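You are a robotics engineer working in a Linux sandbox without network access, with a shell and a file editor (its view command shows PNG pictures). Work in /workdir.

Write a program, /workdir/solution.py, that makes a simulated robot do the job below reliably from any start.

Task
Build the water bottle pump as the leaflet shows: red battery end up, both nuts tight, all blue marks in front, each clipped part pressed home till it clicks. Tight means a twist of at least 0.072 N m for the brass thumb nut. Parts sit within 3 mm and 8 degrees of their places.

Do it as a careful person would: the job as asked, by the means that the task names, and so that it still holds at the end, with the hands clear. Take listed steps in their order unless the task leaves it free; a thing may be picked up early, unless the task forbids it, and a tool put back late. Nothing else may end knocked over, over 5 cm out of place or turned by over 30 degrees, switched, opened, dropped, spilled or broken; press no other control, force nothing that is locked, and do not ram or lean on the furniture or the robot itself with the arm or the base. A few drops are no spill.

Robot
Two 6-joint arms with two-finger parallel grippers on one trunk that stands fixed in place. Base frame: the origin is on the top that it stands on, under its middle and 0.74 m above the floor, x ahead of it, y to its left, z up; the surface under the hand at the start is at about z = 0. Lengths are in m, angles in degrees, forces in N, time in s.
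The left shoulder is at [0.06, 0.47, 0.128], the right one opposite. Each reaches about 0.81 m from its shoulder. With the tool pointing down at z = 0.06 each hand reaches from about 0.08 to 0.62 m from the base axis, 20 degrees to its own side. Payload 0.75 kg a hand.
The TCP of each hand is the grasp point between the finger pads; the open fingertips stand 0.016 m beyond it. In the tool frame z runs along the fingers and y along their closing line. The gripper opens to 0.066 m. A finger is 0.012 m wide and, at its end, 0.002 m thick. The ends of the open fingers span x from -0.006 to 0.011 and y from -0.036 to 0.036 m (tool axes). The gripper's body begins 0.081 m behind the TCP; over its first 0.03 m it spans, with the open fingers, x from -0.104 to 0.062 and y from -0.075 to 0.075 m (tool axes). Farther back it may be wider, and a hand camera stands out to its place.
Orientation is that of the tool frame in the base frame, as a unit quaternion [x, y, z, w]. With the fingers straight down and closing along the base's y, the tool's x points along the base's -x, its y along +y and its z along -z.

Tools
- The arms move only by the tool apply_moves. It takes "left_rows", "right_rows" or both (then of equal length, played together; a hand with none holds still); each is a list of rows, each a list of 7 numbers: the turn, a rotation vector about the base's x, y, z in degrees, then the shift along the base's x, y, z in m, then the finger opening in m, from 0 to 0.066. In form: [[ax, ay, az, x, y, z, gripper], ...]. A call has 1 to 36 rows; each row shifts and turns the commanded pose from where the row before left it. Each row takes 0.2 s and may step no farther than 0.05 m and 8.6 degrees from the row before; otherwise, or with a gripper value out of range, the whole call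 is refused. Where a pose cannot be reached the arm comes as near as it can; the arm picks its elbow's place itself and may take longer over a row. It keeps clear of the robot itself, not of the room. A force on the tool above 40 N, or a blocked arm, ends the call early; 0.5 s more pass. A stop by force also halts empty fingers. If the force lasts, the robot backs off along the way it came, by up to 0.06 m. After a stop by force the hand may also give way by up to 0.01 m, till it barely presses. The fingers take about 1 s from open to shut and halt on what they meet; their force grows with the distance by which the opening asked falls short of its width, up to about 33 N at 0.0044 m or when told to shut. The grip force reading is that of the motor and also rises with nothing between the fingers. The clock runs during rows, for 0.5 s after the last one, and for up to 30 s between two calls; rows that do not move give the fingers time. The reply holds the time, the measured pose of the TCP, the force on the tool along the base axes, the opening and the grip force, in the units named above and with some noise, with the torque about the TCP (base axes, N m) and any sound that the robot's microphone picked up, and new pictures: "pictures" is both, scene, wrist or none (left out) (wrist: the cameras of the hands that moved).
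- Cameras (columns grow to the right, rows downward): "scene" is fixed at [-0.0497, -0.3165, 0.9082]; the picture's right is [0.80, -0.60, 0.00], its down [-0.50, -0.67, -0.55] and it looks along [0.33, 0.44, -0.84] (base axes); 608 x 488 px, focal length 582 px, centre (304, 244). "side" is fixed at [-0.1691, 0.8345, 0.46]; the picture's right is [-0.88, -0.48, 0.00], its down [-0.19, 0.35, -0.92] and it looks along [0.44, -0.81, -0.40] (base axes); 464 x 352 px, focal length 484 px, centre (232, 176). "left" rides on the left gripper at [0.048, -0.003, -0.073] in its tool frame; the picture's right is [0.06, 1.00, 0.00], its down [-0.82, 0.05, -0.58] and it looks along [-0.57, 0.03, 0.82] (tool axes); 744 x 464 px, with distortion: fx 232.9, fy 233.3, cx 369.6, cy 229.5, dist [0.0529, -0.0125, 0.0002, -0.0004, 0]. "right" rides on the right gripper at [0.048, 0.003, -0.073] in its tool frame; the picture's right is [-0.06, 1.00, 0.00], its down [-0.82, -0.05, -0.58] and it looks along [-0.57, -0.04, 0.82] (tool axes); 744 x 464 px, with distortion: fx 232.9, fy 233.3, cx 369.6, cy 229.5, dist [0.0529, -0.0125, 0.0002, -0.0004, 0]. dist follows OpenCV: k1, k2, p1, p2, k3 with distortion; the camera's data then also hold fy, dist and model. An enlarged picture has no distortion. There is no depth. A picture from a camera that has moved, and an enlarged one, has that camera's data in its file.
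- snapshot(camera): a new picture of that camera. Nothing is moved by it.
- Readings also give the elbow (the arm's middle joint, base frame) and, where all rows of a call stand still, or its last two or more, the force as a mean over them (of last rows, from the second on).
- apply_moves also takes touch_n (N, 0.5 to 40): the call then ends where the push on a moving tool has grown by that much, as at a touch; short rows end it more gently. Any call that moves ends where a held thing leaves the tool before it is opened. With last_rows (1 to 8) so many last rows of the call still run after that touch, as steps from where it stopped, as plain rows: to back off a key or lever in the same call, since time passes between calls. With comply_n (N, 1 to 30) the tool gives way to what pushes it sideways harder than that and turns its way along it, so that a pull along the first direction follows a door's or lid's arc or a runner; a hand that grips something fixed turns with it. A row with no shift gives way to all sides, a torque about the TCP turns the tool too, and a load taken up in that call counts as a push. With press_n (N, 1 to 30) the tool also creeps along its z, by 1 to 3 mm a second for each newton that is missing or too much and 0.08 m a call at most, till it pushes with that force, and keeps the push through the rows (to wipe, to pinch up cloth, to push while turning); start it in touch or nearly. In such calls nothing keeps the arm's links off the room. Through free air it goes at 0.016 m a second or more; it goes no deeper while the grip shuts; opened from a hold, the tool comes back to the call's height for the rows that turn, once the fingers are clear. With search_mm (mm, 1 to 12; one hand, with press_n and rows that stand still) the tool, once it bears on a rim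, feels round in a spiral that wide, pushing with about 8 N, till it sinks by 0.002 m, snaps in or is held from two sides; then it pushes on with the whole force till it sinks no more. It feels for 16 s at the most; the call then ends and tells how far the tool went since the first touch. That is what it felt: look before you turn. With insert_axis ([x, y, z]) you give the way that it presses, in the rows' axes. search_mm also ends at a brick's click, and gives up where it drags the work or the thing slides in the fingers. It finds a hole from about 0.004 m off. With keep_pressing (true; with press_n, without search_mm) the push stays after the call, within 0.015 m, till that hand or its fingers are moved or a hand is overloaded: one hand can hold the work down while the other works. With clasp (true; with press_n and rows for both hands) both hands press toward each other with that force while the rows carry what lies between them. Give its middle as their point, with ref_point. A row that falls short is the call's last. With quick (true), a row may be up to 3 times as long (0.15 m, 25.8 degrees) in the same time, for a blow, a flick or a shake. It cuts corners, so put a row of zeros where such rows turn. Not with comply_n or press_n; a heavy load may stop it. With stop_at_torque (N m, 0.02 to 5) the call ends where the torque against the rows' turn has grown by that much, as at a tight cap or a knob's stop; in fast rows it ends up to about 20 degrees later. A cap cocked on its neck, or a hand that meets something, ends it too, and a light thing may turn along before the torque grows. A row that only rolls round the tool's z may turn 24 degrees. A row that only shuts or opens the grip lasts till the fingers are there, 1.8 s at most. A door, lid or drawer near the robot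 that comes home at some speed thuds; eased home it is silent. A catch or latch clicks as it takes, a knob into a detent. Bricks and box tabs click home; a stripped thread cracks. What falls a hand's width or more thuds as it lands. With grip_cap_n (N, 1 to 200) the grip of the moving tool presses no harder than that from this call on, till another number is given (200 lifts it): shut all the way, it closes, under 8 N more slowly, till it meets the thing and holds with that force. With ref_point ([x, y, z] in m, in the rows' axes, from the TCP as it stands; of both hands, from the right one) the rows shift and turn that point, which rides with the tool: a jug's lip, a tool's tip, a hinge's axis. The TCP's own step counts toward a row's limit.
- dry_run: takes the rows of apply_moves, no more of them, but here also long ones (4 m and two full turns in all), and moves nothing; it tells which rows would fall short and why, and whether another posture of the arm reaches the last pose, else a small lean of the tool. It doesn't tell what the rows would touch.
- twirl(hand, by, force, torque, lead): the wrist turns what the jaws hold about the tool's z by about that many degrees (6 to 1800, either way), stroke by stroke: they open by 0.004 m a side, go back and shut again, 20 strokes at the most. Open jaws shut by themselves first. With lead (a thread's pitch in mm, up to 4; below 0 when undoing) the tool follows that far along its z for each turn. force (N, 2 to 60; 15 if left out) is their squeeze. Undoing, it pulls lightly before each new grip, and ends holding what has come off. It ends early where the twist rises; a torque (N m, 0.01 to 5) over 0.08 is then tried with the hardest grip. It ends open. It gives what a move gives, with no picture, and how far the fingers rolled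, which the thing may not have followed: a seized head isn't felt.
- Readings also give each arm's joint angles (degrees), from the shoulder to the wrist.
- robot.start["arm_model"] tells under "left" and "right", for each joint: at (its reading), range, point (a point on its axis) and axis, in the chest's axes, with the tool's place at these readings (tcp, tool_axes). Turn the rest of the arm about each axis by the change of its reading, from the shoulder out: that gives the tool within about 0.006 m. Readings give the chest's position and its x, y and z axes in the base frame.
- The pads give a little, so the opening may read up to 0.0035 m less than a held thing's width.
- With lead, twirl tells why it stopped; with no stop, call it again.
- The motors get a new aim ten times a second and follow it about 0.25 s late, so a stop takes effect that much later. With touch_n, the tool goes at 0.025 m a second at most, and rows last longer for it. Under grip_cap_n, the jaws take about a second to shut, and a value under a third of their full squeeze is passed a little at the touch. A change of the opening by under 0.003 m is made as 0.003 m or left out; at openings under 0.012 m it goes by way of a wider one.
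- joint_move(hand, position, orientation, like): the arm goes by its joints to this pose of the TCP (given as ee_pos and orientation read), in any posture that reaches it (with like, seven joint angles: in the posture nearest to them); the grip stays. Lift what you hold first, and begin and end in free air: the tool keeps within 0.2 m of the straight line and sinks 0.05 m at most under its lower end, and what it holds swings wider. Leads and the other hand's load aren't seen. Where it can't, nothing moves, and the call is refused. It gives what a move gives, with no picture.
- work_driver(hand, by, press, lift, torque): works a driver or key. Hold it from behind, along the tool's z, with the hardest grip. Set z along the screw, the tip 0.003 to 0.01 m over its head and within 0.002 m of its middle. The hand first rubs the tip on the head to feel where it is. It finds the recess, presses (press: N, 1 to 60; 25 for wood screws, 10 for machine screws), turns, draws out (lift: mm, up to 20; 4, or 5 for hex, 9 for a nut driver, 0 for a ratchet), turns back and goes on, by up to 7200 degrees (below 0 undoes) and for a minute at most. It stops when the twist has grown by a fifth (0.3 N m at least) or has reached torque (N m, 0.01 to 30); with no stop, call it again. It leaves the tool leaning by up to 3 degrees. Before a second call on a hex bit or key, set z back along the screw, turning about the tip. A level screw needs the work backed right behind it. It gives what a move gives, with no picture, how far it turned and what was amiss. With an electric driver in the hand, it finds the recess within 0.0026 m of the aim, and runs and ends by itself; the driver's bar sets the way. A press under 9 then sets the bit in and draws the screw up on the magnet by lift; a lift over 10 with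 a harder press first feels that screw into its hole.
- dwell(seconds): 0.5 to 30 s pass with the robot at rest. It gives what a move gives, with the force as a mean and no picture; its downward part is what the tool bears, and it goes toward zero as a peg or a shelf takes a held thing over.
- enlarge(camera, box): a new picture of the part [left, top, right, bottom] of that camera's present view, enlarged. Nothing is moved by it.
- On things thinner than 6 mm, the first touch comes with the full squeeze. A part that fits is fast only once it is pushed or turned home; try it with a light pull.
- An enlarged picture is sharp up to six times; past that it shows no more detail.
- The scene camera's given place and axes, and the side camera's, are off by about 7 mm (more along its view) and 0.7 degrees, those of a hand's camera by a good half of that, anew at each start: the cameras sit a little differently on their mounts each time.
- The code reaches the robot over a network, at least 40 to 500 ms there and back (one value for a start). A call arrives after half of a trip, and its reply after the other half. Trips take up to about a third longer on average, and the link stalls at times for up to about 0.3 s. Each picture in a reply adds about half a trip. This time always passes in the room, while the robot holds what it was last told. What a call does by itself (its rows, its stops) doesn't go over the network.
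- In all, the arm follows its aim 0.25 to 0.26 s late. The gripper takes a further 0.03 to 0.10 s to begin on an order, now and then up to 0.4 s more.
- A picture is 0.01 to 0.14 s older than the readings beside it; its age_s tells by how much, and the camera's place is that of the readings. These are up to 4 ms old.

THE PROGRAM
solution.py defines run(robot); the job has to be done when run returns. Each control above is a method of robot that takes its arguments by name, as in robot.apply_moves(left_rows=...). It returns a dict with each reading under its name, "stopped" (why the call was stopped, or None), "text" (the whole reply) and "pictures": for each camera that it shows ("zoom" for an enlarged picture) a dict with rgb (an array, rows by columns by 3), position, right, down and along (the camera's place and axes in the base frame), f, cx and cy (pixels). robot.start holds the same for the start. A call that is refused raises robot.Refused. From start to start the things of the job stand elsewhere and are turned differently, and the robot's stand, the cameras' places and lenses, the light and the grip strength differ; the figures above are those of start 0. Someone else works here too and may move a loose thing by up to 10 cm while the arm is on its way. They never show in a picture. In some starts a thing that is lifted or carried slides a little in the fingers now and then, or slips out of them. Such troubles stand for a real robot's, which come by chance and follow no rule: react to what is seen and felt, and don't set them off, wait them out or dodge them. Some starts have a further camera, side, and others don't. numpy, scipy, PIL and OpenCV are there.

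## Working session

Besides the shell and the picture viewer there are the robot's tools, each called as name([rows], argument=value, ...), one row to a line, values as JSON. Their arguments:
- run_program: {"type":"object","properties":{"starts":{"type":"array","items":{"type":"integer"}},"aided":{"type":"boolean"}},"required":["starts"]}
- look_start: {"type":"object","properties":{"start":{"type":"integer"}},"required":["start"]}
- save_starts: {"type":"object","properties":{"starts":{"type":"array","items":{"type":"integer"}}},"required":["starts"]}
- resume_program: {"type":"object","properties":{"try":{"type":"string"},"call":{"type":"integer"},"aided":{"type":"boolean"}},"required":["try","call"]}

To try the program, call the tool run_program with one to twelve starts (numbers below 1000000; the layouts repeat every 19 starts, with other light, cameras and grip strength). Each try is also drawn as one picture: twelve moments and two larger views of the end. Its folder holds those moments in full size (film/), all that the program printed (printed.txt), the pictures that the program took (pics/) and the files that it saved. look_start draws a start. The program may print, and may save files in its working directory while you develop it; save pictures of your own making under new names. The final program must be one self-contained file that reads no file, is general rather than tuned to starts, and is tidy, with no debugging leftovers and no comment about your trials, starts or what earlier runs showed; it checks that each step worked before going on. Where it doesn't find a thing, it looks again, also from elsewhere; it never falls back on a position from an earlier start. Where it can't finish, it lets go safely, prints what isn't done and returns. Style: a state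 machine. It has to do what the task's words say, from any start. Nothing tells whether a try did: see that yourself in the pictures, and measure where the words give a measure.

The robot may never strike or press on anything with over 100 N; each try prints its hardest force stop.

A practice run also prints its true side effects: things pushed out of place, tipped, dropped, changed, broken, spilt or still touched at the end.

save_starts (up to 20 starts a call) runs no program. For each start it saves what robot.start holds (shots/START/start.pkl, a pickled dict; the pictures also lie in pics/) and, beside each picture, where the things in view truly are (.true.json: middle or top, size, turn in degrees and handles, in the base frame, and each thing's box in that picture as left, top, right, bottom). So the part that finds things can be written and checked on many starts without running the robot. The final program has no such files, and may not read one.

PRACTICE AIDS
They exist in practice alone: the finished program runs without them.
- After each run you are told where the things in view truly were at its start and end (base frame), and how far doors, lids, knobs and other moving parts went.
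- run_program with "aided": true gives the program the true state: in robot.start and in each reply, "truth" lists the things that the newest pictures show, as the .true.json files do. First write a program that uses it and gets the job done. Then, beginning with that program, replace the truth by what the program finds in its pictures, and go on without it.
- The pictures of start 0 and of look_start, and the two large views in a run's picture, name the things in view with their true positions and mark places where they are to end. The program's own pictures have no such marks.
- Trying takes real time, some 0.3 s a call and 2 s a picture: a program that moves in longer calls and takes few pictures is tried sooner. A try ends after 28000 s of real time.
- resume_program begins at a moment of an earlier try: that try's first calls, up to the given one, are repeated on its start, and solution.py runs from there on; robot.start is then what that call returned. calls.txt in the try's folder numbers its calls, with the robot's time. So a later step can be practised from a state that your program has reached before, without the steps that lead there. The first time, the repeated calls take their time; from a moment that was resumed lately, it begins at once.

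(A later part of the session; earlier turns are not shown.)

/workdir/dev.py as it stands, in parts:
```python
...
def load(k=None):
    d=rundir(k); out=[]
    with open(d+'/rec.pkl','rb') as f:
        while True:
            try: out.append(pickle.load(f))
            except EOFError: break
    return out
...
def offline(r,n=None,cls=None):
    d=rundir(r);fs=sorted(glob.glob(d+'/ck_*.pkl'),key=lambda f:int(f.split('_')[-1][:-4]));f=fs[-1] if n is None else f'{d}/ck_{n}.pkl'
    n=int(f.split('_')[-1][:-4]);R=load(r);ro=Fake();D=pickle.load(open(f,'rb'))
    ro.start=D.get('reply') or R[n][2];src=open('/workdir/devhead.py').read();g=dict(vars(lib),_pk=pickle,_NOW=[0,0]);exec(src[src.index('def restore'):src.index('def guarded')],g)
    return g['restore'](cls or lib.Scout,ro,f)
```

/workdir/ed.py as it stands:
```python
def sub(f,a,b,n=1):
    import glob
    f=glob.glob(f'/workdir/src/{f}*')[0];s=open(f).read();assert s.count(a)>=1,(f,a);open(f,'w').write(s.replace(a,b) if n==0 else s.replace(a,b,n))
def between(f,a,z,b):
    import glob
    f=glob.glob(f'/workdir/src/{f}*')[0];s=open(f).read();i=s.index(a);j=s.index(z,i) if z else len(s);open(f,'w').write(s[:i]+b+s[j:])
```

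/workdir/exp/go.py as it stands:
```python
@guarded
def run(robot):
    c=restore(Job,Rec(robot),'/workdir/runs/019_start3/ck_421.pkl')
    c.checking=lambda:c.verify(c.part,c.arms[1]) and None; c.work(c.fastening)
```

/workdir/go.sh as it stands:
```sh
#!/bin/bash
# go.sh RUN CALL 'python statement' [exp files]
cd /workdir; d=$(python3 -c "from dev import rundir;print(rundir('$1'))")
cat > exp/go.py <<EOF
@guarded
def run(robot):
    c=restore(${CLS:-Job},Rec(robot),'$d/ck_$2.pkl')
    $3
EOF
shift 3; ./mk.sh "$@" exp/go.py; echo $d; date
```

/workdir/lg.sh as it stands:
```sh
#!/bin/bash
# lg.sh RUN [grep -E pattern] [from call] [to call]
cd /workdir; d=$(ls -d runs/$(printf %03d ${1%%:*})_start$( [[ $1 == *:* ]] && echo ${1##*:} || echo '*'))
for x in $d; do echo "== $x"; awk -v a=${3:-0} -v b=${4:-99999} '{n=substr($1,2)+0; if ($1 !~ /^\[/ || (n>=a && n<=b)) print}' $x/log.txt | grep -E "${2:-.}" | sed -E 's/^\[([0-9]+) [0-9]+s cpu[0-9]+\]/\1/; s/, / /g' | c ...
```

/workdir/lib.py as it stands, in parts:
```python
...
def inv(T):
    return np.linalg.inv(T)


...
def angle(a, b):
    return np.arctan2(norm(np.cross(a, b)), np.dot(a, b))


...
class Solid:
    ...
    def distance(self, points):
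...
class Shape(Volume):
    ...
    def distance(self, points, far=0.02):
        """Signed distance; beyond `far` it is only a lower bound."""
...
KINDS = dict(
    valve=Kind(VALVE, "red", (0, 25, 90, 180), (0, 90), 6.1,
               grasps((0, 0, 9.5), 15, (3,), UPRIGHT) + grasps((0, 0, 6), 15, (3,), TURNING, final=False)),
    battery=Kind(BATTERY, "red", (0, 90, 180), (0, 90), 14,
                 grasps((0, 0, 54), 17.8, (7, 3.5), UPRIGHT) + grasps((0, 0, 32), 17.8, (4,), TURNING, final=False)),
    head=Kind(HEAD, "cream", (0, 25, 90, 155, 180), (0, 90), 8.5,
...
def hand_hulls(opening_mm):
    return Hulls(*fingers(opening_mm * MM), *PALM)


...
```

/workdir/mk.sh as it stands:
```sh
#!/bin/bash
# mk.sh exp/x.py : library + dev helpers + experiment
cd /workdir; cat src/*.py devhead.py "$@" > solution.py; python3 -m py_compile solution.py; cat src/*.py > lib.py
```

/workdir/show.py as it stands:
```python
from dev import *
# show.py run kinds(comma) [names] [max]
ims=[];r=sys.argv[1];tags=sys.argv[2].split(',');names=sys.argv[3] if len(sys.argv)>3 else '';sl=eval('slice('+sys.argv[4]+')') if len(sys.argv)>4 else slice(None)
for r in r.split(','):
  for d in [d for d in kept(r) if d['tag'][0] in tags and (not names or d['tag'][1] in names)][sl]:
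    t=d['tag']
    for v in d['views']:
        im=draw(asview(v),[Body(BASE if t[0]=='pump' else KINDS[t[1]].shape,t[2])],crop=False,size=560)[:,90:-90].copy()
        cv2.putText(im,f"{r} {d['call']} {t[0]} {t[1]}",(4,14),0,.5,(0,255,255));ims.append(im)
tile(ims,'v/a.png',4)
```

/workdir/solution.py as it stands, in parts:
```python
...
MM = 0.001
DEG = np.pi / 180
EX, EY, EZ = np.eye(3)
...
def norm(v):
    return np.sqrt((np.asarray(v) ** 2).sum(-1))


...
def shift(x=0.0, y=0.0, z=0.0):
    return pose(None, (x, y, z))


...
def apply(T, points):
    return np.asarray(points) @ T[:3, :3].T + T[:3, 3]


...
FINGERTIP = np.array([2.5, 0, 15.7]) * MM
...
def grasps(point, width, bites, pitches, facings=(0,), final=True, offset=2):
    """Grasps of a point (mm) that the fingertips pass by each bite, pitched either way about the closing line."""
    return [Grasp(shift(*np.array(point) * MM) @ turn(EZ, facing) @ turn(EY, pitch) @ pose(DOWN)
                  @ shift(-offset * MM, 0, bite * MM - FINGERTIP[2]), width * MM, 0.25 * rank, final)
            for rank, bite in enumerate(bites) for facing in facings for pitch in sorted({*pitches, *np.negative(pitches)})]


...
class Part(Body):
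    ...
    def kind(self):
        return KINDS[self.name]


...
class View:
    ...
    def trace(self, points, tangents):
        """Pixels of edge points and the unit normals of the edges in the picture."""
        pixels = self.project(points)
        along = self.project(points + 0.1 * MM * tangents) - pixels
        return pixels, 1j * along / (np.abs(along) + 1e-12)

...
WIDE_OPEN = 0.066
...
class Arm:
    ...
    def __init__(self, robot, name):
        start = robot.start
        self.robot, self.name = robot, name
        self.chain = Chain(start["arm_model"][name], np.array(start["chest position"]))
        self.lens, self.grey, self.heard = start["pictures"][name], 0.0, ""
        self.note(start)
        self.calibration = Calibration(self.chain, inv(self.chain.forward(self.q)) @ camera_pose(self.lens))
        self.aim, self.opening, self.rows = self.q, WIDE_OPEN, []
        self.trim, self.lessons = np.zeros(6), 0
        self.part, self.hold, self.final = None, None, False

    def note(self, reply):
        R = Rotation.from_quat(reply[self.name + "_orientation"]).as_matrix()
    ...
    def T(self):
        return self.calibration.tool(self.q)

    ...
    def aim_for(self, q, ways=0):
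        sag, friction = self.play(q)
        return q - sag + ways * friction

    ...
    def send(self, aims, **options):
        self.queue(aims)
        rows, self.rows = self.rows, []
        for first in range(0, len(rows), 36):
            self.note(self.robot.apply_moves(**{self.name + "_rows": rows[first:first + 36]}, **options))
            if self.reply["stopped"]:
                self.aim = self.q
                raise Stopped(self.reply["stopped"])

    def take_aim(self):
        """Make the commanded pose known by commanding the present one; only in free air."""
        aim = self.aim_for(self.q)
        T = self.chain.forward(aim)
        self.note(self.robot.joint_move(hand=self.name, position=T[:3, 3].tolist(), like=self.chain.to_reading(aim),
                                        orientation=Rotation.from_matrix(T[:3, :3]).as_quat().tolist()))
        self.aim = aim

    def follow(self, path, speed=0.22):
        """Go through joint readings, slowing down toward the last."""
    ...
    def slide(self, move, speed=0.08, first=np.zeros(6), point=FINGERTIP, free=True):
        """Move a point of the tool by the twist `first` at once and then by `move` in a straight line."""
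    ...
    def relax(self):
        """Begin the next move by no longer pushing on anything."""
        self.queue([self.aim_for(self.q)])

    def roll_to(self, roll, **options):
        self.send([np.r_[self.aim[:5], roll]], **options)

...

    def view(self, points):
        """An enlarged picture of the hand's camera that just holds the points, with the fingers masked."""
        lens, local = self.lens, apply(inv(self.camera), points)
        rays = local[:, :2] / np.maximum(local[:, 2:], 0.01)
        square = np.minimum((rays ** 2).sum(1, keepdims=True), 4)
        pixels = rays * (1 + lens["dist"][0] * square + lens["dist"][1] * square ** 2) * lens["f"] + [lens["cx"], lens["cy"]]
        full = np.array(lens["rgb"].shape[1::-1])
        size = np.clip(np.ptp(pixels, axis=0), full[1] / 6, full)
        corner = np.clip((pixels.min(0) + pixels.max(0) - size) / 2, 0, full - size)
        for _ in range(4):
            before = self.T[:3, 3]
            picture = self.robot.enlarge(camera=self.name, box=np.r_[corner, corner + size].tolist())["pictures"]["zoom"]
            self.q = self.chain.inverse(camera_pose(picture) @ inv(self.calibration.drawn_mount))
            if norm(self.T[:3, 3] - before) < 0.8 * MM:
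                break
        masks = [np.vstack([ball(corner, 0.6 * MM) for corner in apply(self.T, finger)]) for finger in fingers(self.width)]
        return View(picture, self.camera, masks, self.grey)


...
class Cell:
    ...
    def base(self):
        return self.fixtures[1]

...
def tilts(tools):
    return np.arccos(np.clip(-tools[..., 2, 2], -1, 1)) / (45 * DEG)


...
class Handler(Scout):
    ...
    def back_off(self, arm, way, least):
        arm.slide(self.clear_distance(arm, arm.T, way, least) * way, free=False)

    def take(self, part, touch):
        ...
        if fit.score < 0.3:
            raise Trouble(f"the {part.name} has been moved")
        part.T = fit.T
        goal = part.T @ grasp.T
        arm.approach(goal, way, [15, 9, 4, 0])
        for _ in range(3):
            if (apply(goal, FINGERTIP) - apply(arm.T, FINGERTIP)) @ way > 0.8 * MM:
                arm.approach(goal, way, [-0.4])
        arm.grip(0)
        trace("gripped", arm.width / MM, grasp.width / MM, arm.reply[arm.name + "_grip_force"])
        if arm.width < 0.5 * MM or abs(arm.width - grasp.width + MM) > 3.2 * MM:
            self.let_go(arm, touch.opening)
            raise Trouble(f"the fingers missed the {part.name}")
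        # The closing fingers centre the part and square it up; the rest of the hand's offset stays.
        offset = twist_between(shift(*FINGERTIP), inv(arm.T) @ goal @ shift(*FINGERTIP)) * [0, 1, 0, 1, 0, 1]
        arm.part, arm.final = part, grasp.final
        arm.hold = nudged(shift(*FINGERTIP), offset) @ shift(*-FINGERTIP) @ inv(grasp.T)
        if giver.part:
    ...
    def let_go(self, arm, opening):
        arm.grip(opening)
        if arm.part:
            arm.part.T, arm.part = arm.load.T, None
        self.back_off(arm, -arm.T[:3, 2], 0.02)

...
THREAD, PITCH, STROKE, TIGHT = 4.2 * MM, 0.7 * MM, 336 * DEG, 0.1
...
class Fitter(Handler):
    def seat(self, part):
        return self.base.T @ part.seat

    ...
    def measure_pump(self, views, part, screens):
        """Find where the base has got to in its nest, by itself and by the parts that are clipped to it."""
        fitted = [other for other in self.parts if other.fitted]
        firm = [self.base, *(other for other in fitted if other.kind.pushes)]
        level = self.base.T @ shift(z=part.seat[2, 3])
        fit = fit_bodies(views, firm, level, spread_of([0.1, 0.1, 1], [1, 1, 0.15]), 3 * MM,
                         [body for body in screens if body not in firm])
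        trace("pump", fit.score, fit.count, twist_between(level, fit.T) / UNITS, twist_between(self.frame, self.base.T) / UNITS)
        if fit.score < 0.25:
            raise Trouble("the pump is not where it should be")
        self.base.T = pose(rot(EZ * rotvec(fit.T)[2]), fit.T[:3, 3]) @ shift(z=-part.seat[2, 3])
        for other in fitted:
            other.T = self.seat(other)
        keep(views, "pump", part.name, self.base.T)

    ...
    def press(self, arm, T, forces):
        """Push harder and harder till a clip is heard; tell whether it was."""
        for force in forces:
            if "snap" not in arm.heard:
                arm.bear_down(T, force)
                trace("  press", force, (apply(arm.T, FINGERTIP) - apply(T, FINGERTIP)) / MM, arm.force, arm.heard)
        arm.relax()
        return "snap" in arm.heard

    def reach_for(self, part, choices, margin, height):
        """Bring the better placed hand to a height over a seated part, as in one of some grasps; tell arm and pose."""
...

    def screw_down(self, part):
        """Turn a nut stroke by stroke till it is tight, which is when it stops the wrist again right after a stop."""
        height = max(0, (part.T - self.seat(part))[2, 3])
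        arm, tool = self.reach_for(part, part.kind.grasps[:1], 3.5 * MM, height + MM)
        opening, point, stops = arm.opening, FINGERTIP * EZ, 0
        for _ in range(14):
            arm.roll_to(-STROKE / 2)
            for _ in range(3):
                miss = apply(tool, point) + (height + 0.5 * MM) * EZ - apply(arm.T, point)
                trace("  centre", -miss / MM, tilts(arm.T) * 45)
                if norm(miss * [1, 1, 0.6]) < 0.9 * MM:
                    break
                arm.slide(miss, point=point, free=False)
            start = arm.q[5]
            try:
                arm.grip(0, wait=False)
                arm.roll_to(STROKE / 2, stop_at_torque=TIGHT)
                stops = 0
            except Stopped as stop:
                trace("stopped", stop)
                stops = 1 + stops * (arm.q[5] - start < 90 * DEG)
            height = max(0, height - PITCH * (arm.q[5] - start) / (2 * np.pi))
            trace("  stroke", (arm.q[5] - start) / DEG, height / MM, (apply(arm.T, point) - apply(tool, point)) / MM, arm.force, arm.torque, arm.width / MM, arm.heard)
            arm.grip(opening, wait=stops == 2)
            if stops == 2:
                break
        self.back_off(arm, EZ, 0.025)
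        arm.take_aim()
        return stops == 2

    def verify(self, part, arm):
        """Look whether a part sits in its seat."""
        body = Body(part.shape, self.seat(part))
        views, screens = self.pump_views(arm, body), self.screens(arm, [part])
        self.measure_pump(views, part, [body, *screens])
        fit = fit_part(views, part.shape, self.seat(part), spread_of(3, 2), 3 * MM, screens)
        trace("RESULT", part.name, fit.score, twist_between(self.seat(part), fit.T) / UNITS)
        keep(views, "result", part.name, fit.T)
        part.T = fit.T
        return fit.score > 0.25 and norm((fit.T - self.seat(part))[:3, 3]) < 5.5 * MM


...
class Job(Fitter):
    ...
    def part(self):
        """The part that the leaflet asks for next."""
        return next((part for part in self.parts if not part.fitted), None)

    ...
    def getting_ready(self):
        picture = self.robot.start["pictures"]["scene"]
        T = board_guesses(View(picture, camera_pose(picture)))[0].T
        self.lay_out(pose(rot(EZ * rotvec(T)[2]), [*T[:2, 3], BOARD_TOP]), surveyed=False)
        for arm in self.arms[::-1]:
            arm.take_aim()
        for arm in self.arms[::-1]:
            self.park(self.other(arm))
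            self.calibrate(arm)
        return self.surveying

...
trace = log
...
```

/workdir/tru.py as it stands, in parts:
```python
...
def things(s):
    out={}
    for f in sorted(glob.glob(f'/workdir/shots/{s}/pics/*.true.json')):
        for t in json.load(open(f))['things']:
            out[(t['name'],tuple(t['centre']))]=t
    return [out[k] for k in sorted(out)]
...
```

```bash
cd /workdir && cp -r src src_ctx5 && python3 - <<'E'
from ed import *
sub('e_',"""                self.aim = self.q
                raise""","""                self.aim, self.astray = self.aim_for(self.q), True
                raise""")
sub('e_',"self.aim, self.opening, self.rows = self.q, WIDE_OPEN, []","self.aim, self.astray, self.opening, self.rows = self.q, True, WIDE_OPEN, []")
sub('e_',"""tolist()))
        self.aim = aim

    def follow""","""tolist()))
        self.aim, self.astray = aim, False

    def follow""")
sub('e_',"""        self.trim, self.lessons = np.zeros(6), 0
        path = np""","""        self.trim, self.lessons = np.zeros(6), 0
        if self.astray:
            self.take_aim()
        path = np""")
between('e_',"    def roll_to(","    def view(",'''    def roll_to(self, roll, rows=1, **options):
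        self.send([np.r_[self.aim[:5], step] for step in np.linspace(self.aim[5], roll, rows + 1)[1:]], **options)

    def grip(self, opening, wait=True):
        self.opening = opening
        (self.send if wait else self.queue)([self.aim])

''')
sub('i_',"        arm.grip(0)\n","        arm.relax()\n        arm.grip(0)\n")
sub('i_',"        arm.grip(opening)\n","        arm.relax()\n        arm.grip(opening)\n")
sub('k_',"""        for arm in self.arms[::-1]:
            arm.take_aim()
""","")
sub('j_',"level = self.base.T @ shift(z=part.seat[2, 3])","level = self.base.T @ shift(z=part.seat[2, 3] + (self.frame - self.base.T)[2, 3])")
between('j_',"    def screw_down(","    def verify(",'''    def screw_down(self, part):
        """Turn a nut stroke by stroke till it stops the wrist, and then tighten it."""
        arm, tool = self.reach_for(part, part.kind.grasps[:1], 3.5 * MM, 2 * MM)
        opening, point, tight = arm.opening, FINGERTIP * EZ, False
        for _ in range(14):
            arm.roll_to(min(arm.q[5], 0) if arm.reply["stopped"] else -STROKE / 2)
            for _ in range(3):
                miss = apply(tool, point) + 2 * MM * EZ - apply(arm.T, point)
                trace("  centre", -miss / MM, tilts(arm.T) * 45)
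                if norm(miss * [1, 1, 0.7]) < 1.3 * MM:
                    break
                arm.slide(miss, point=point)
            start = arm.q[5]
            arm.grip(0, wait=False)
            if arm.astray:
                tight = self.tighten(arm)
            else:
                try:
                    arm.roll_to(STROKE / 2, stop_at_torque=TIGHT)
                except Stopped as stop:
                    trace("stopped", stop)
            trace("  stroke", (arm.q[5] - start) / DEG, (apply(arm.T, point) - apply(tool, point)) / MM, arm.force, arm.torque, arm.width / MM, arm.heard)
            arm.grip(opening, wait=tight)
            if tight:
                break
        self.back_off(arm, EZ, 0.025)
        return tight

    def tighten(self, arm):
        arm.send([])
        high = 0
        for k in range(22):
            arm.roll_to(arm.aim[5] + 4 * DEG)
            trace("  tighten", arm.q[5] / DEG, (arm.aim[5] - arm.q[5]) / DEG, arm.force, arm.torque, arm.width / MM, arm.T[:3, 3] / MM)
            high += arm.torque[2] > 0.19
            if high == 3:
                break
        return True

''')
E
./go.sh 19 421 "c.arms[0].astray=c.arms[1].astray=False; c.work(c.fastening)"; cat >> exp/go.py <<'E'
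E
python3 - <<'E'
s=open('/workdir/solution.py').read()
print(s[-300:])
E
```

```text
/workdir/runs/019_start3
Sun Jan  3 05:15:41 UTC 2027
z[0])/DEG:.0f} x@{np.arctan2(x[1],x[0])/DEG:.0f} p{angle(t.grasp.T[:3,2],-EZ)/DEG:.0f} c{t.grasp.cost} o{(t.opening-t.grasp.width)*500:.1f})"
@guarded
def run(robot):
    c=restore(Job,Rec(robot),'/workdir/runs/019_start3/ck_421.pkl')
    c.arms[0].astray=c.arms[1].astray=False; c.work(c.fastening)
```

resume_program(try="019_start3", call=421)

```text
start 3: the program ran to its end; ended at 1071 s after 174 calls; force stops 0; side effects: none; picture: runs/021_start3/film.png
truly, at the start (base frame, m): red valve middle [0.394, 0.338, 0.017], turned -26.0 degrees; blue battery middle [0.328, 0.196, 0.042], turned 158.0 degrees; white spacer middle [0.31, 0.25, 0.043], turned -90.0 degrees; white spacer middle [0.31, 0.31, 0.043], turned -90.0 degrees; green circuit board middle [0.395, 0.25, 0.027], turned -90.0 degrees; blue lamp ring middle [0.146, -0.161, 0.004], turned 96.0 degrees; pump head middle [0.355, 0.365, 0.02], turned 75.0 degrees; pump motor middle [0.262, 0.137, 0.021], turned -40.0 degrees; brass thumb nut middle [0.24, -0.015, 0.014], turned -90.0 degrees; brass thumb nut middle [0.24, -0.07, 0.014], turned -90.0 degrees; black pump shell middle [0.415, -0.016, 0.038], turned 169.0 degrees; grey pump lid middle [0.304, -0.076, 0.022], turned 100.0 degrees; silver key middle [0.215, -0.138, 0.017], turned 42.0 degrees; steel spout middle [0.401, -0.114, 0.016], turned 142.0 degrees; green staff t-shirt middle [0.588, 0.398, 0.048], its own corners (two of the hem, then the upper outer ends) [[0.682, 0.406, 0.008], [0.578, 0.378, 0.006], [0.668, 0.527, 0.016], [0.657, 0.338, 0.005]], the middle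 of its top edge [0.477, 0.43, 0.008], 12% lying open; tea towel middle [0.291, 0.532, 0.02], its own corners [[0.404, 0.457, 0.029], [0.404, 0.606, 0.005], [0.19, 0.606, 0.005], [0.182, 0.461, 0.024]], 25% lying open
truly, at the end (base frame, m): blue battery middle [0.345, 0.07, 0.082], turned 110.0 degrees; white spacer middle [0.346, 0.12, 0.082], turned 27.0 degrees; white spacer middle [0.345, 0.051, 0.082], turned -154.0 degrees; green circuit board middle [0.345, 0.086, 0.121], turned -91.0 degrees; blue lamp ring middle [0.146, -0.161, 0.004], turned 96.0 degrees; pump head middle [0.345, 0.097, 0.066], turned -1.0 degrees; pump motor middle [0.345, 0.097, 0.092], turned 111.0 degrees; brass thumb nut middle [0.346, 0.12, 0.123], turned -140.0 degrees; brass thumb nut middle [0.345, 0.052, 0.123], turned 136.0 degrees; black pump shell middle [0.225, 0.126, 0.057], turned 53.0 degrees; grey pump lid middle [0.304, -0.076, 0.022], turned 100.0 degrees; silver key middle [0.215, -0.138, 0.017], turned 42.0 degrees; steel spout middle [0.401, -0.115, 0.015], turned 142.0 degrees; pump base middle [0.345, 0.086, 0.067], turned -91.0 degrees; pump parts board middle [0.325, 0.085, 0.026], turned -90.0 degrees; tea towel middle [0.291, 0.532, 0.02], its own corners [[0.404, 0.457, 0.029], [0.404, 0.606, 0.005], [0.19, 0.606, 0.005], [0.182, 0.461, 0.024]], 25% lying open
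EXC SystemError('stopped')
```

```bash
cd /workdir; W=130 ./lg.sh 21 "centre|stroke|tighten|STATE|RESULT|TIGHT" 0 560
```

```text
== runs/021_start3
421 STATE fastening nut 
423 STATE screwing nut 
431   centre [0.22 0.53 -1.87] 0.386
432   centre [0.34 -0.38 0.47] 0.692
433   stroke 334.87 [0.36 -1.08 2.37] [-1.7 2.8 -0.2] [0.0 -0.08 0.05] 13.2 
434   centre [0.58 -1.64 0.35] 0.447
435   centre [-1.66 0.48 -2.47] 1.07
436   centre [-1.02 -0.38 -2.1] 0.814
438   stroke 334.707 [0.72 -0.58 3.18] [-1.5 1.6 0.1] [0.04 0.03 0.07] 12.5 
439   centre [1.35 -1.63 1.56] 0.522
440   centre [-0.54 0.86 0.21] 0.968
441   stroke 335.148 [-1.44 0.61 2.32] [1.3 -3.1 0.0] [0.1 0.05 0.01] 13.5 
442   centre [-1.75 1.06 0.34] 1.278
443   centre [0.09 -1.04 1.3] 0.868
444   centre [-0.39 -0.41 0.0] 0.939
445   stroke 335.373 [0.11 -0.44 2.09] [2.1 -3.3 0.3] [-0.02 -0.05 0.09] 12.5 
446   centre [-0.65 0.51 0.02] 1.119
447   stroke 334.592 [-0.77 0.04 2.12] [0.1 -0.7 -0.3] [-0.12 -0.18 0.08] 13.5 
448   centre [-0.43 -0.28 0.0] 0.808
449   stroke 334.252 [-0.33 0.36 2.51] [1.6 -2.0 0.2] [-0.04 -0.01 0.08] 12.5 
450   centre [-0.75 1.2 0.42] 1.12
451   centre [0.54 -0.68 0.67] 0.688
452   stroke 177.678 [0.21 -1.34 4.19] [1.1 -2.2 0.9] [0.09 0.06 -0.14] 12.5 
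453   centre [0.24 -0.91 2.19] 0.868
454   centre [-0.4 -0.17 -1.49] 1.108
456   tighten 3.052 0.951 [3.8 -5.4 2.8] [0.03 0.03 0.08] 12.5 [336.63 116.81 135.3]
457   tighten 7.247 0.756 [2.3 -2.3 -0.4] [-0.09 -0.04 0.14] 12.5 [336.53 117.41 135.29]
458   tighten 11.125 0.878 [3.7 -4.4 0.6] [0.04 0.02 0.18] 12.5 [337.03 117.21 135.27]
459   tighten 14.948 1.055 [0.6 -0.9 0.4] [-0.12 -0.12 0.2] 12.5 [336.53 118.5 135.4]
460   tighten 18.859 1.144 [1.3 -1.5 -0.2] [0.06 0.0 0.25] 12.5 [336.73 118.5 135.4]
461   tighten 23.04 0.963 [3.4 -2.6 1.0] [0.11 0.0 0.3] 12.5 [336.83 118.3 135.4]
461   stroke 23.116 [-0.49 0.98 0.4] [3.4 -2.6 1.0] [0.11 0.0 0.3] 12.5 
463 TIGHT True
463 STATE checking nut 
469 RESULT nut 0.347 [-2.89 -0.0 0.0 -0.23 0.7 -0.89]
469 STATE locating nut 
474 STATE taking nut 
486 STATE carrying nut 
502 STATE fastening nut 
504 STATE screwing nut 
511   centre [-0.24 0.53 -0.8] 0.329
512   stroke 334.785 [-0.96 0.64 0.22] [1.3 -3.0 0.1] [-0.07 0.03 0.09] 13.5 
513   centre [-1.62 1.47 -2.86] 0.151
514   centre [-0.66 0.31 0.51] 0.39
515   stroke 335.224 [-1.66 1.07 2.3] [-1.1 1.2 -0.1] [-0.03 -0.11 0.04] 12.5 
516   centre [-2.4 1.69 -0.68] 0.424
517   centre [0.13 0.42 0.29] 0.639
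518   stroke 334.966 [0.05 -0.67 1.69] [-3.2 5.4 -0.8] [0.05 0.03 0.08] 13.5 
519   centre [0.81 -1.72 0.06] 0.901
520   centre [-1.02 1.18 -0.56] 0.151
521   centre [-0.76 0.3 -1.09] 0.39
522   stroke 334.649 [-0.98 0.81 0.41] [-0.1 -1.9 0.0] [-0.08 0.08 0.07] 12.5 
523   centre [-0.86 1.34 -1.29] 0.232
524   centre [0.73 -0.99 0.86] 0.839
525   centre [0.28 -0.56 0.78] 0.643
526   stroke 334.992 [-1.47 1.34 2.1] [0.3 -0.9 0.1] [-0.1 -0.17 0.05] 13.5 
527   centre [-1.7 1.79 0.52] 0.417
528   centre [0.45 -0.79 0.18] 0.713
529   stroke 334.52 [1.65 -3.27 1.44] [2.8 -4.9 2.7] [0.01 0.07 0.05] 12.5 
530   centre [2.18 -4.14 0.72] 1.411
531   centre [-0.55 -0.25 -1.41] 0.552
532   stroke 169.462 [0.36 1.06 0.69] [2.9 -2.5 -0.6] [0.04 -0.01 -0.24] 12.5 
533   centre [-1.26 2.57 -0.95] 0.249
534   centre [0.6 -0.44 -1.27] 0.154
536   tighten 2.137 1.831 [-3.6 2.9 -0.1] [0.07 0.0 0.12] 12.5 [337.11 48.65 136.19]
537   tighten 6.143 1.826 [-3.0 1.0 0.1] [0.1 0.04 0.23] 12.5 [337.01 48.44 136.19]
538   tighten 10.104 1.864 [-3.0 2.6 0.3] [0.06 0.02 0.31] 12.5 [336.71 48.24 136.1]
539   tighten 14.129 1.839 [-1.9 0.2 1.3] [0.13 0.03 0.29] 12.9 [336.51 47.84 135.9]
539   stroke 15.204 [0.38 -1.42 0.52] [-1.9 0.2 1.3] [0.13 0.03 0.29] 12.9 
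541 TIGHT True
541 STATE checking nut 
547 RESULT nut 0.615 [-0.03 -0.25 0.0 0.34 -0.72 0.09]
547 STATE locating shell 
551 STATE taking shell 
```

```bash
cd /workdir && W=330 ./lg.sh 21 "." 556 600
```

```text
== runs/021_start3
556   approach 15.0 [1.41 0.15 -0.32] [-0.02 0.21 -0.13]
557   approach 9.0 [-0.36 -0.2 -0.68] [-0.03 -0.04 0.48]
558   approach 4.0 [0.21 -0.88 -0.43] [-0.13 -0.02 0.23]
559   approach 0.0 [-0.34 0.26 -0.48] [-0.12 -0.02 0.24]
560 gripped 4.3 3.5 32.9
562 hold shell 0.219 167 [-0.42 0.11 1.73 -4.85 -2.1 -0.81] 4.3
562 STATE carrying shell 
562 plan shell 139 0.519 held r(20,6 t45@121 x@122 p45 c0 o7.0) l(23,8 t0@0 x@30 p0 c0.0 o4.5) l(34,8 t0@0 x@89 p0 c0.0 o3.0)
564   approach 12.0 [-2.31 3.15 -3.08] [-0.23 0.41 0.39]
565 hold shell 0.472 168 [-1.01 3.26 1.71 -0.21 -1.14 3.12] 4.3
566   approach 8.0 [-1.41 -0.46 -2.22] [-0.31 0.09 -0.59]
567   approach 5.0 [-1.21 -0.34 0.8] [-0.21 0.04 -0.62]
568   approach 2.0 [-0.12 1.12 1.64] [0.11 -0.13 -0.62]
569   sink 4.0 [-0.05 1.51 0.94] [-1.8 -4.3 -0.4] 
570   sink 4.0 [1.07 2.21 0.83] [2.3 1.1 6.9] 
571   sink 6.5 [2.05 2.55 1.04] [0.8 -0.7 10.2] 
573 STATE locating shell 
578 inspect shell 0.725 [0.73 0.73 0.73] [-1.01 1.24 -2.83] [0.0 0.0 1.0]
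578 mark 0.0 0.324
578 mark 1.0 0.324
578 STATE taking shell 
578 plan shell 713 1.714 r(20,6 t55@114 x@114 p125 c0.0 o7.0) r(27,4 t35@80 x@-100 p125 c0.0 o7.0) l(28,12 t55@-100 x@80 p35 c0.0 o7.0) l(21,12 t35@-140 x@-140 p35 c0.0 o7.0) l(23,8 t0@0 x@130 p0 c0.0 o4.5) l(34,8 t0@0 x@89 p0 c0.0 o3.0)
582   approach 32.0 [-1.01 3.49 -1.11] [0.57 0.31 -0.53]
583   approach 24.0 [2.32 -0.0 1.42] [0.03 -0.27 -0.01]
584 last look shell 0.839 [-0.05 0.0 0.12 0.33 -0.78 -0.63]
585   approach 15.0 [3.35 0.72 7.37] [0.73 -0.13 -0.52]
586   approach 9.0 [2.47 2.92 13.87] [2.05 -0.55 -0.41]
587   approach 4.0 [2.05 4.53 18.65] [3.06 -0.71 -0.4]
588   approach 0.0 [2.59 4.59 21.87] [4.14 -0.91 -0.42]
589   approach -0.4 [0.73 5.76 22.49] [5.08 -0.77 -0.25]
590   approach -0.4 [1.69 4.96 22.08] [6.16 -1.14 -0.07]
591   approach -0.4 [2.06 4.18 21.31] [7.08 -0.8 -0.44]
592 gripped 1.0 3.5 33.0
594 hold shell 0.076 136 [0.98 3.25 -0.3 0.5 0.09 1.41] 1.3
594 STATE carrying shell 
594 plan shell 492 1.19 held r(27,2 t33@82 x@-100 p123 c0 o7.0) l(28,12 t55@-100 x@80 p35 c0.0 o7.0) l(21,12 t35@-140 x@-140 p35 c0.0 o7.0) l(23,8 t0@0 x@130 p0 c0.0 o4.5) l(34,8 t0@0 x@89 p0 c0.0 o3.0)
595    > apply_moves {} stopped in row 14 (right hand): the held thing left the tool; the commanded pose is now the measured one ["right joints allow a turn about the tool's z of: [160.0 -180.0]" 'stopped in row 14 (right hand): the held thing left the tool; the commanded pose is now the measured one']
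595 TROUBLE stopped in row 14 (right hand): the held thing left the tool; the commanded pose is now the measured one
595 STATE recovering shell 
595 Traceback (most recent call last):
  File "solution.py" line 2109 in g
    try: f(robot)
         ~^^^^^^^
  File "solution.py" line 2120 in run
    c.arms[0].astray=c.arms[1].astray=False; c.work(c.fastening)
                                             ~~~~~~^^^^^^^^^^^^^
  File "solution.py" line 2048 in work
    state = state()
  File "solution.py" line 2041 in recovering
    raise SystemError("stopped")
SystemError: stopped
```

```bash
cd /workdir && export OMP_NUM_THREADS=1 OPENBLAS_NUM_THREADS=1; W=250 ./lg.sh 21 "." 548 556; python3 show.py 21 inspect,last,hold shell; python3 - <<'E'
from dev import *
R=load(21)
for i in list(range(555,561))+list(range(583,594)):
    r=R[i-421][2]; print(i,r.get('right_contact_force'),r.get('right_ft_torque'),r.get('right_ee_pos'),r.get('right_joint angles'))
E
```

```text
== runs/021_start3
551 inspect shell 0.673 [0.68 0.67 0.57] [0.08 -0.65 -0.24] [1.0 0.0 -0.0]
551 mark 0.0 0.869
551 mark 0.0 0.869
551 STATE taking shell 
551 plan shell 218 0.879 r(44,-7 t45@79 x@-101 p45 c0.0 o7.0) r(20,5 t45@120 x@120 p45 c0.0 o7.0) l(23,8 t0@0 x@30 p0 c0.0 o4.5) l(34,8 t0@0 x@89 p0 c0.0 o3.0)
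553   approach 32.0 [-1.31 2.44 -0.14] [-0.12 0.39 -0.06]
554   approach 24.0 [1.45 0.75 -1.15] [-0.05 0.16 -0.14]
555 last look shell 0.729 [-0.02 0.01 -0.15 0.06 -0.44 0.53]
556   approach 15.0 [1.41 0.15 -0.32] [-0.02 0.21 -0.13]
  File "solution.py" line 2109 in g
    try: f(robot)
         ~^^^^^^^
  File "solution.py" line 2120 in run
    c.arms[0].astray=c.arms[1].astray=False; c.work(c.fastening)
                                             ~~~~~~^^^^^^^^^^^^^
  File "solution.py" line 2048 in work
    state = state()
  File "solution.py" line 2041 in recovering
    raise SystemError("stopped")
SystemError: stopped
555 None None None None
556 [-3.9, -2.4, 0.4] [-0.08, 0.0, -0.07] [0.4549, -0.0799, 0.0595] [34.1, 28.3, 0.0, 95.1, 59.1, 36.5, -86.1]
557 [-4.3, -2.4, 1.0] [0.01, -0.03, -0.04] [0.454, -0.0761, 0.0549] [34.4, 29.1, 0.0, 94.8, 60.0, 36.1, -87.3]
558 [-4.4, -3.0, 0.7] [-0.01, 0.0, 0.07] [0.4552, -0.0733, 0.0516] [34.7, 29.8, 0.0, 94.3, 60.0, 35.7, -87.0]
559 [-3.6, -3.0, 1.0] [-0.02, -0.02, 0.07] [0.4552, -0.0694, 0.0487] [35.1, 30.5, 0.0, 93.7, 60.0, 35.5, -86.8]
560 [-0.1, -0.7, -0.3] [0.09, -0.04, -0.02] [0.4552, -0.0697, 0.0484] [35.1, 30.5, 0.0, 93.7, 59.8, 35.5, -86.5]
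583 [-2.5, -4.7, 0.8] [0.01, 0.05, 0.02] [0.219, 0.0437, 0.1161] [58.1, 22.4, 0.0, 98.8, 71.3, 46.3, 78.6]
584 None None None None
585 [-3.2, -8.1, 5.9] [0.0, -0.07, -0.11] [0.2174, 0.0501, 0.1161] [58.7, 23.1, 0.0, 98.0, 72.2, 45.6, 78.4]
586 [-3.5, -10.0, 11.8] [0.08, -0.14, -0.09] [0.2146, 0.0566, 0.1189] [59.3, 23.4, 0.0, 97.6, 73.9, 45.0, 76.8]
587 [-3.8, -10.6, 16.1] [0.1, -0.18, -0.14] [0.2126, 0.0618, 0.1206] [59.8, 23.8, 0.0, 97.1, 75.1, 44.5, 75.9]
588 [-3.9, -11.1, 20.1] [0.12, -0.24, -0.14] [0.2119, 0.0647, 0.1213] [60.1, 24.0, 0.0, 97.2, 77.0, 44.2, 73.9]
589 [-2.3, -10.9, 22.6] [0.03, -0.27, -0.16] [0.2101, 0.0661, 0.1215] [60.2, 24.1, 0.0, 97.6, 78.7, 44.1, 72.1]
590 [-2.4, -10.9, 25.8] [0.15, -0.19, 0.01] [0.2112, 0.0652, 0.1209] [59.9, 24.2, 0.0, 98.3, 80.8, 44.2, 69.3]
591 [-1.8, -12.6, 30.1] [0.23, -0.28, -0.12] [0.2117, 0.0643, 0.1199] [59.7, 24.2, 0.0, 99.1, 82.8, 44.3, 67.2]
592 [0.0, -0.7, 16.2] [-0.03, -0.02, 0.09] [0.204, 0.0626, 0.1108] [60.4, 24.5, 0.0, 100.0, 82.9, 44.0, 67.2]
593 [-3.2, -2.6, 5.7] [0.13, -0.02, 0.01] [0.1956, 0.0592, 0.1083] [61.4, 23.6, 0.0, 100.7, 79.8, 43.1, 70.9]
```

View /workdir/v/a.png

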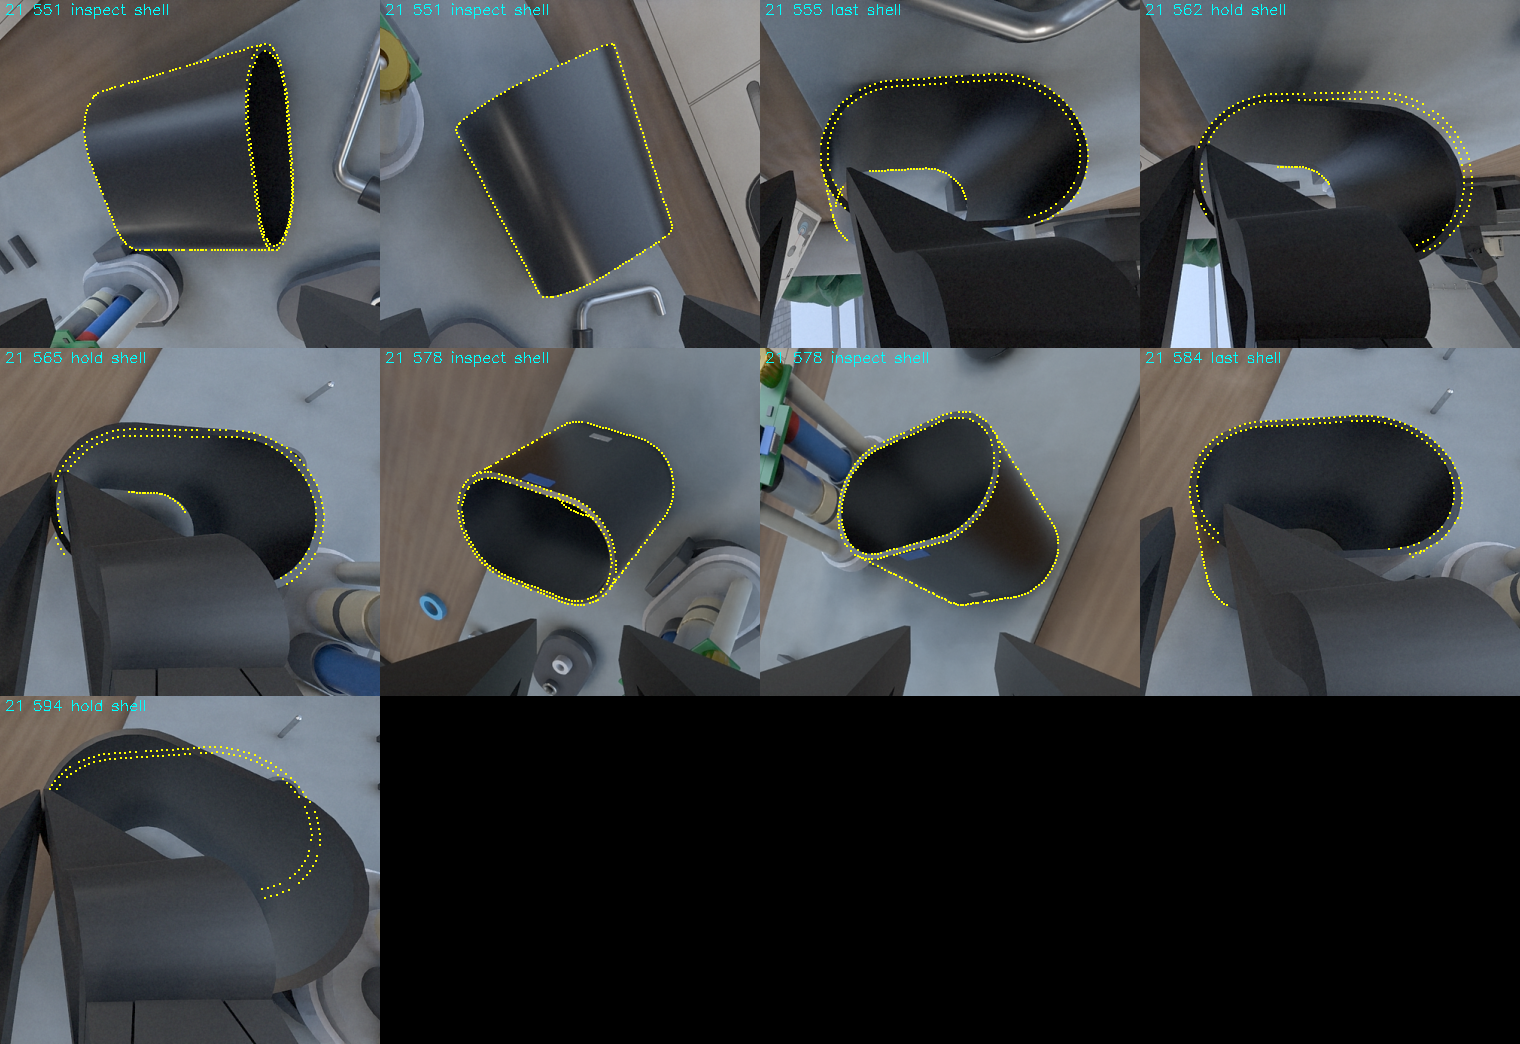

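```bash
cd /workdir && export OMP_NUM_THREADS=1 OPENBLAS_NUM_THREADS=1
cat tru.py | head -30; ls shots; python3 - <<'E'
from dev import *
for k,kind in KINDS.items():
    out=[]
    for g in kind.grasps:
        z=g.T[:3,2];p=angle(z,-EZ)/DEG
        gaps=[hand_hulls(round(np.clip(g.width+2*m*MM,.013,.066)/MM)).distance(apply(inv(g.T),kind.shape.hull)).min()/MM for m in (0.3,2.5,7)]
        if min(gaps[1:])<1.5 or gaps[0]<-.6: out.append(f"p{p:.0f}c{g.cost}:"+','.join(f'{x:.0f}' for x in gaps))
    print(k,sorted(set(out)))
for r in (1,3,4,5,7,8,9,10,12):
    c=offline(f'14:{r}')
    t={}
    for f in glob.glob(f'shots/{r}/pics/*.true.json'):
        d=json.load(open(f)); 
        for x in (d if isinstance(d,list) else d['things']): t[x['name']]=x
    for n,m in (('shell','black pump shell'),('spout','steel spout'),('lid','grey pump lid')):
        p=[p for p in c.parts if p.name==n][0]
        if m in t: print(r,n,t[m].get('middle'),t[m].get('turn'),p.middle*1000,[round(np.arctan2(p.T[1,i],p.T[0,i])/DEG) for i in range(3)],p.T[2,:3])
    if r==1: print(t['black pump shell'],t['steel spout'])
E
```

```text
import json,glob,sys
def things(s):
    out={}
    for f in sorted(glob.glob(f'/workdir/shots/{s}/pics/*.true.json')):
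        for t in json.load(open(f))['things']:
            out[(t['name'],tuple(t['centre']))]=t
    return [out[k] for k in sorted(out)]
if __name__=='__main__':
    for s in sys.argv[1:]:
        print('start',s)
        for t in things(s): print('  ',{k:v for k,v in t.items() if k!='box'})
0
1
10
11
12
13
14
15
16
17
18
19
2
3
4
5
6
7
8
9
valve []
battery []
head []
motor []
spacer []
circuit ['p0c0.0:0,1,1', 'p20c0.0:0,1,1']
nut []
shell ['p125c0.0:-6,-6,-5', 'p125c0.0:-6,-6,-6', 'p135c0.0:-5,-5,-4', 'p135c0.0:-5,-5,-5', 'p135c0.0:-6,-6,-5', 'p135c0.0:-6,-6,-6', 'p145c0.0:-2,-2,-2', 'p145c0.0:-3,-3,-1', 'p145c0.0:-4,-4,-4', 'p145c0.0:-5,-5,-4', 'p160c0.0:-0,-0,0', 'p160c0.0:-1,-1,0', 'p160c0.0:-1,-1,1', 'p160c0.0:1,1,2', 'p160c0.0:1,1,3', 'p20c0.0:-0,-0,0', 'p20c0.0:-1,-1,1', 'p20c0.0:1,1,2', 'p20c0.0:1,1,3', 'p35c0.0:-2,-2,-2', 'p35c0.0:-3,-3,-1', 'p35c0.0:-4,-4,-4', 'p35c0.0:-5,-5,-4', 'p45c0.0:-5,-5,-4', 'p45c0.0:-5,-5,-5', 'p45c0.0:-6,-6,-5', 'p45c0.0:-6,-6,-6', 'p55c0.0:-6,-6,-6']
lid []
spout ['p30c0.0:1,1,3']
ring []
key []
1 shell None None [439.62  56.77  37.87] [166, -98, -8] [1.   0.   0.01]
1 spout None None [331.77 278.51  31.75] [-64, 25, -132] [-0.06  0.14  0.99]
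1 lid None None [306.79 -39.22  21.05] [0, 90, -162] [0.01 0.   1.  ]
{'name': 'black pump shell', 'centre': [0.453, 0.046, 0.038], 'size': [0.093, 0.057, 0.094], 'yaw': 82.0, 'tilt': 90, 'foot_top_z': [0.009, 0.066], 'box': [178, 155, 257, 198]} {'name': 'steel spout', 'centre': [0.465, -0.122, 0.013], 'size': [0.081, 0.015, 0.053], 'yaw': -98.0, 'tilt': 90, 'foot_top_z': [0.005, 0.02], 'box': [90, 170, 150, 197]}
3 shell None None [406.97 -16.56  37.49] [-62, 169, -101] [ 1.  0. -0.]
3 spout None None [ 391.   -115.15   13.93] [46, -39, 51] [ 0.98 -0.02 -0.2 ]
3 lid None None [295.75 -77.1   22.42] [-170, -80, 39] [0. 0. 1.]
4 shell None None [442.73  80.    37.27] [-96, -97, -7] [ 1.   -0.03 -0.  ]
4 spout None None [471.34 -88.89  13.07] [67, 51, 141] [ 1.   -0.08 -0.02]
4 lid None None [326.89 -98.24  22.21] [0, 90, 155] [ 0.01 -0.    1.  ]
5 shell None None [395.83 -34.6   37.84] [112, -97, -7] [1.   0.01 0.  ]
5 spout None None [ 426.6  -144.22   17.01] [47, -60, 30] [ 1.    0.03 -0.09]
5 lid None None [311.61 -51.9   22.22] [0, 90, 149] [ 0. -0.  1.]
7 shell None None [459.73 104.68  37.03] [-109, -75, 15] [ 1. -0.  0.]
7 spout None None [ 477.07 -174.87   10.06] [4, 79, 168] [ 0.96 -0.07  0.26]
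7 lid None None [326.22 -64.66  22.17] [1, 91, 154] [ 0.01 -0.    1.  ]
8 shell None None [423.97  73.04  36.85] [-119, 86, 176] [ 1.  0. -0.]
8 spout None None [ 426.49 -100.38   15.06] [122, 31, 121] [ 0.98  0.   -0.19]
8 lid None None [303.61 -57.09  21.64] [1, 91, -84] [-0.  0.  1.]
9 shell None None [ 438.7  -104.28   37.32] [63, -176, -86] [1. 0. 0.]
9 spout None None [ 474.79 -186.24    7.26] [-3, -49, 42] [ 0.98 -0.14 -0.14]
9 lid None None [ 321.34 -107.96   21.97] [-4, 86, 38] [-0. -0.  1.]
10 shell None None [443.08 -68.57  37.72] [39, -154, -64] [1. 0. 0.]
10 spout None None [ 406.17 -184.95   15.4 ] [53, -38, 52] [ 0.98  0.   -0.19]
10 lid None None [342.56 -48.86  22.18] [1, 91, 17] [-0. -0.  1.]
12 shell None None [ 443.79 -121.53   37.95] [-172, -178, -88] [ 1.   -0.01 -0.  ]
12 spout None None [ 396.23 -206.69   16.31] [106, 11, 100] [ 0.97  0.02 -0.22]
12 lid None None [331.12 -91.76  22.18] [0, 90, 3] [-0. -0.  1.]
```

```bash
cd /workdir && export OMP_NUM_THREADS=1 OPENBLAS_NUM_THREADS=1; python3 - <<'E'
from tru import things
for s in range(19):
    print(s,' | '.join(f"{t['name'].split()[-1]} {t['centre'][0]*1000:.0f},{t['centre'][1]*1000:.0f},{t['centre'][2]*1000:.0f} y{t.get('yaw',0):.0f} t{t.get('tilt',0)}" for t in things(s) if t['name'].split()[-1] in 'shell spout lid ring key'.split()))
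print([ (t['name'],t['centre'],t.get('yaw'),t.get('tilt')) for t in things(3)])
E
```

```text
0 shell 437,-36,38 y108 t90 | ring 327,-161,13 y-132 t0 | lid 312,-68,22 y-74 t0 | key 165,-171,8 y10 t0 | spout 461,-191,13 y-1 t90
1 shell 453,46,38 y82 t90 | ring 354,-236,9 y103 t20 | lid 320,-50,22 y-90 t0 | key 279,-147,17 y-37 t0 | spout 465,-122,13 y-98 t90
2 shell 447,-19,38 y-28 t90 | ring 352,-177,13 y150 t0 | lid 320,-50,22 y-90 t0 | key 167,-127,8 y61 t0 | spout 469,-115,11 y142 t96
3 shell 415,-16,38 y169 t90 | ring 146,-161,4 y96 t0 | lid 304,-76,22 y100 t0 | key 215,-138,17 y42 t0 | spout 401,-114,16 y142 t101
4 shell 435,79,38 y84 t90 | ring 346,-314,4 y107 t0 | lid 320,-100,22 y-90 t0 | key 289,-191,17 y-52 t0 | spout 464,-89,14 y-129 t90
5 shell 404,-34,38 y83 t90 | ring 284,-130,13 y31 t0 | lid 320,-50,22 y-90 t0 | key 309,-234,7 y-78 t32 | spout 434,-143,15 y120 t94
6 shell 448,-110,38 y12 t90 | ring 185,-221,11 y117 t29 | lid 320,-100,22 y-90 t0 | key 315,-269,17 y114 t0 | spout 394,-203,16 y-166 t101
7 shell 456,117,38 y-76 t90 | ring 323,-301,4 y163 t0 | lid 320,-50,22 y-90 t0 | key 198,-150,17 y-23 t0 | spout 468,-162,10 y-102 t75
8 shell 442,78,38 y85 t90 | ring 329,-284,4 y-116 t0 | lid 320,-50,22 y-90 t0 | key 199,-136,17 y47 t0 | spout 442,-95,16 y-150 t99
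9 shell 446,-96,38 y-176 t90 | ring 331,-219,13 y-88 t0 | lid 329,-100,22 y-94 t0 | key 315,-297,8 y66 t0 | spout 481,-177,11 y131 t99
10 shell 420,-71,38 y25 t90 | ring 102,-135,4 y158 t0 | lid 320,-50,22 y-90 t0 | key 277,-150,17 y124 t0 | spout 382,-186,16 y142 t100
11 shell 458,132,38 y-118 t90 | ring 280,-158,13 y-55 t0 | lid 124,-117,13 y133 t0 | key 306,-243,8 y65 t0 | spout 428,-185,15 y40 t93
12 shell 433,-130,38 y-178 t90 | ring 118,-203,4 y-168 t0 | lid 320,-100,22 y-90 t0 | key 321,-291,8 y-176 t0 | spout 385,-215,16 y-171 t102
13 shell 436,-29,38 y-178 t90 | ring 349,-128,13 y-88 t0 | lid 320,-50,22 y-90 t0 | key 196,-155,17 y-171 t0 | spout 395,-165,38 y-90 t1
14 shell 414,-25,38 y82 t90 | ring 271,-158,13 y-169 t0 | lid 320,-50,22 y-90 t0 | key 140,-152,8 y-67 t0 | spout 439,-140,14 y134 t90
15 shell 381,-158,56 y177 t0 | ring 344,-239,9 y163 t18 | lid 169,-69,18 y88 t12 | key 256,-167,16 y-174 t32 | spout 416,94,16 y120 t100
16 shell 444,83,38 y77 t90 | ring 350,-227,12 y-68 t36 | lid 320,-50,22 y-90 t0 | key 265,-136,17 y-26 t0 | spout 469,-97,11 y-99 t77
17 shell 448,23,38 y-126 t90 | ring 352,-251,13 y2 t0 | lid 319,-87,22 y31 t0 | key 314,-191,17 y33 t0 | spout 435,-90,16 y-152 t101
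18 shell 458,-15,38 y96 t90 | ring 316,-284,10 y106 t23 | lid 332,-149,22 y-55 t0 | key 204,-176,17 y-95 t0 | spout 439,-129,16 y-114 t101
[('black pump shell', [0.415, -0.016, 0.038], 169.0, 90), ('blue battery', [0.328, 0.196, 0.042], 158.0, 0), ('blue lamp ring', [0.146, -0.161, 0.004], 96.0, 0), ('brass thumb nut', [0.24, -0.07, 0.014], -90.0, 0), ('brass thumb nut', [0.24, -0.015, 0.014], -90.0, 0), ('green circuit board', [0.395, 0.25, 0.027], -90.0, 0), ('green staff t-shirt', [0.588, 0.398, 0.048], None, None), ('grey pump lid', [0.304, -0.076, 0.022], 100.0, 0), ('pump head', [0.355, 0.365, 0.02], 75.0, 0), ('pump motor', [0.262, 0.137, 0.021], -40.0, 90), ('red valve', [0.394, 0.338, 0.017], -26.0, 0), ('silver key', [0.215, -0.138, 0.017], 42.0, 0), ('steel spout', [0.401, -0.114, 0.016], 142.0, 101), ('tea towel', [0.291, 0.532, 0.02], None, None), ('white spacer', [0.31, 0.25, 0.043], -90.0, 0), ('white spacer', [0.31, 0.31, 0.043], -90.0, 0)]
```

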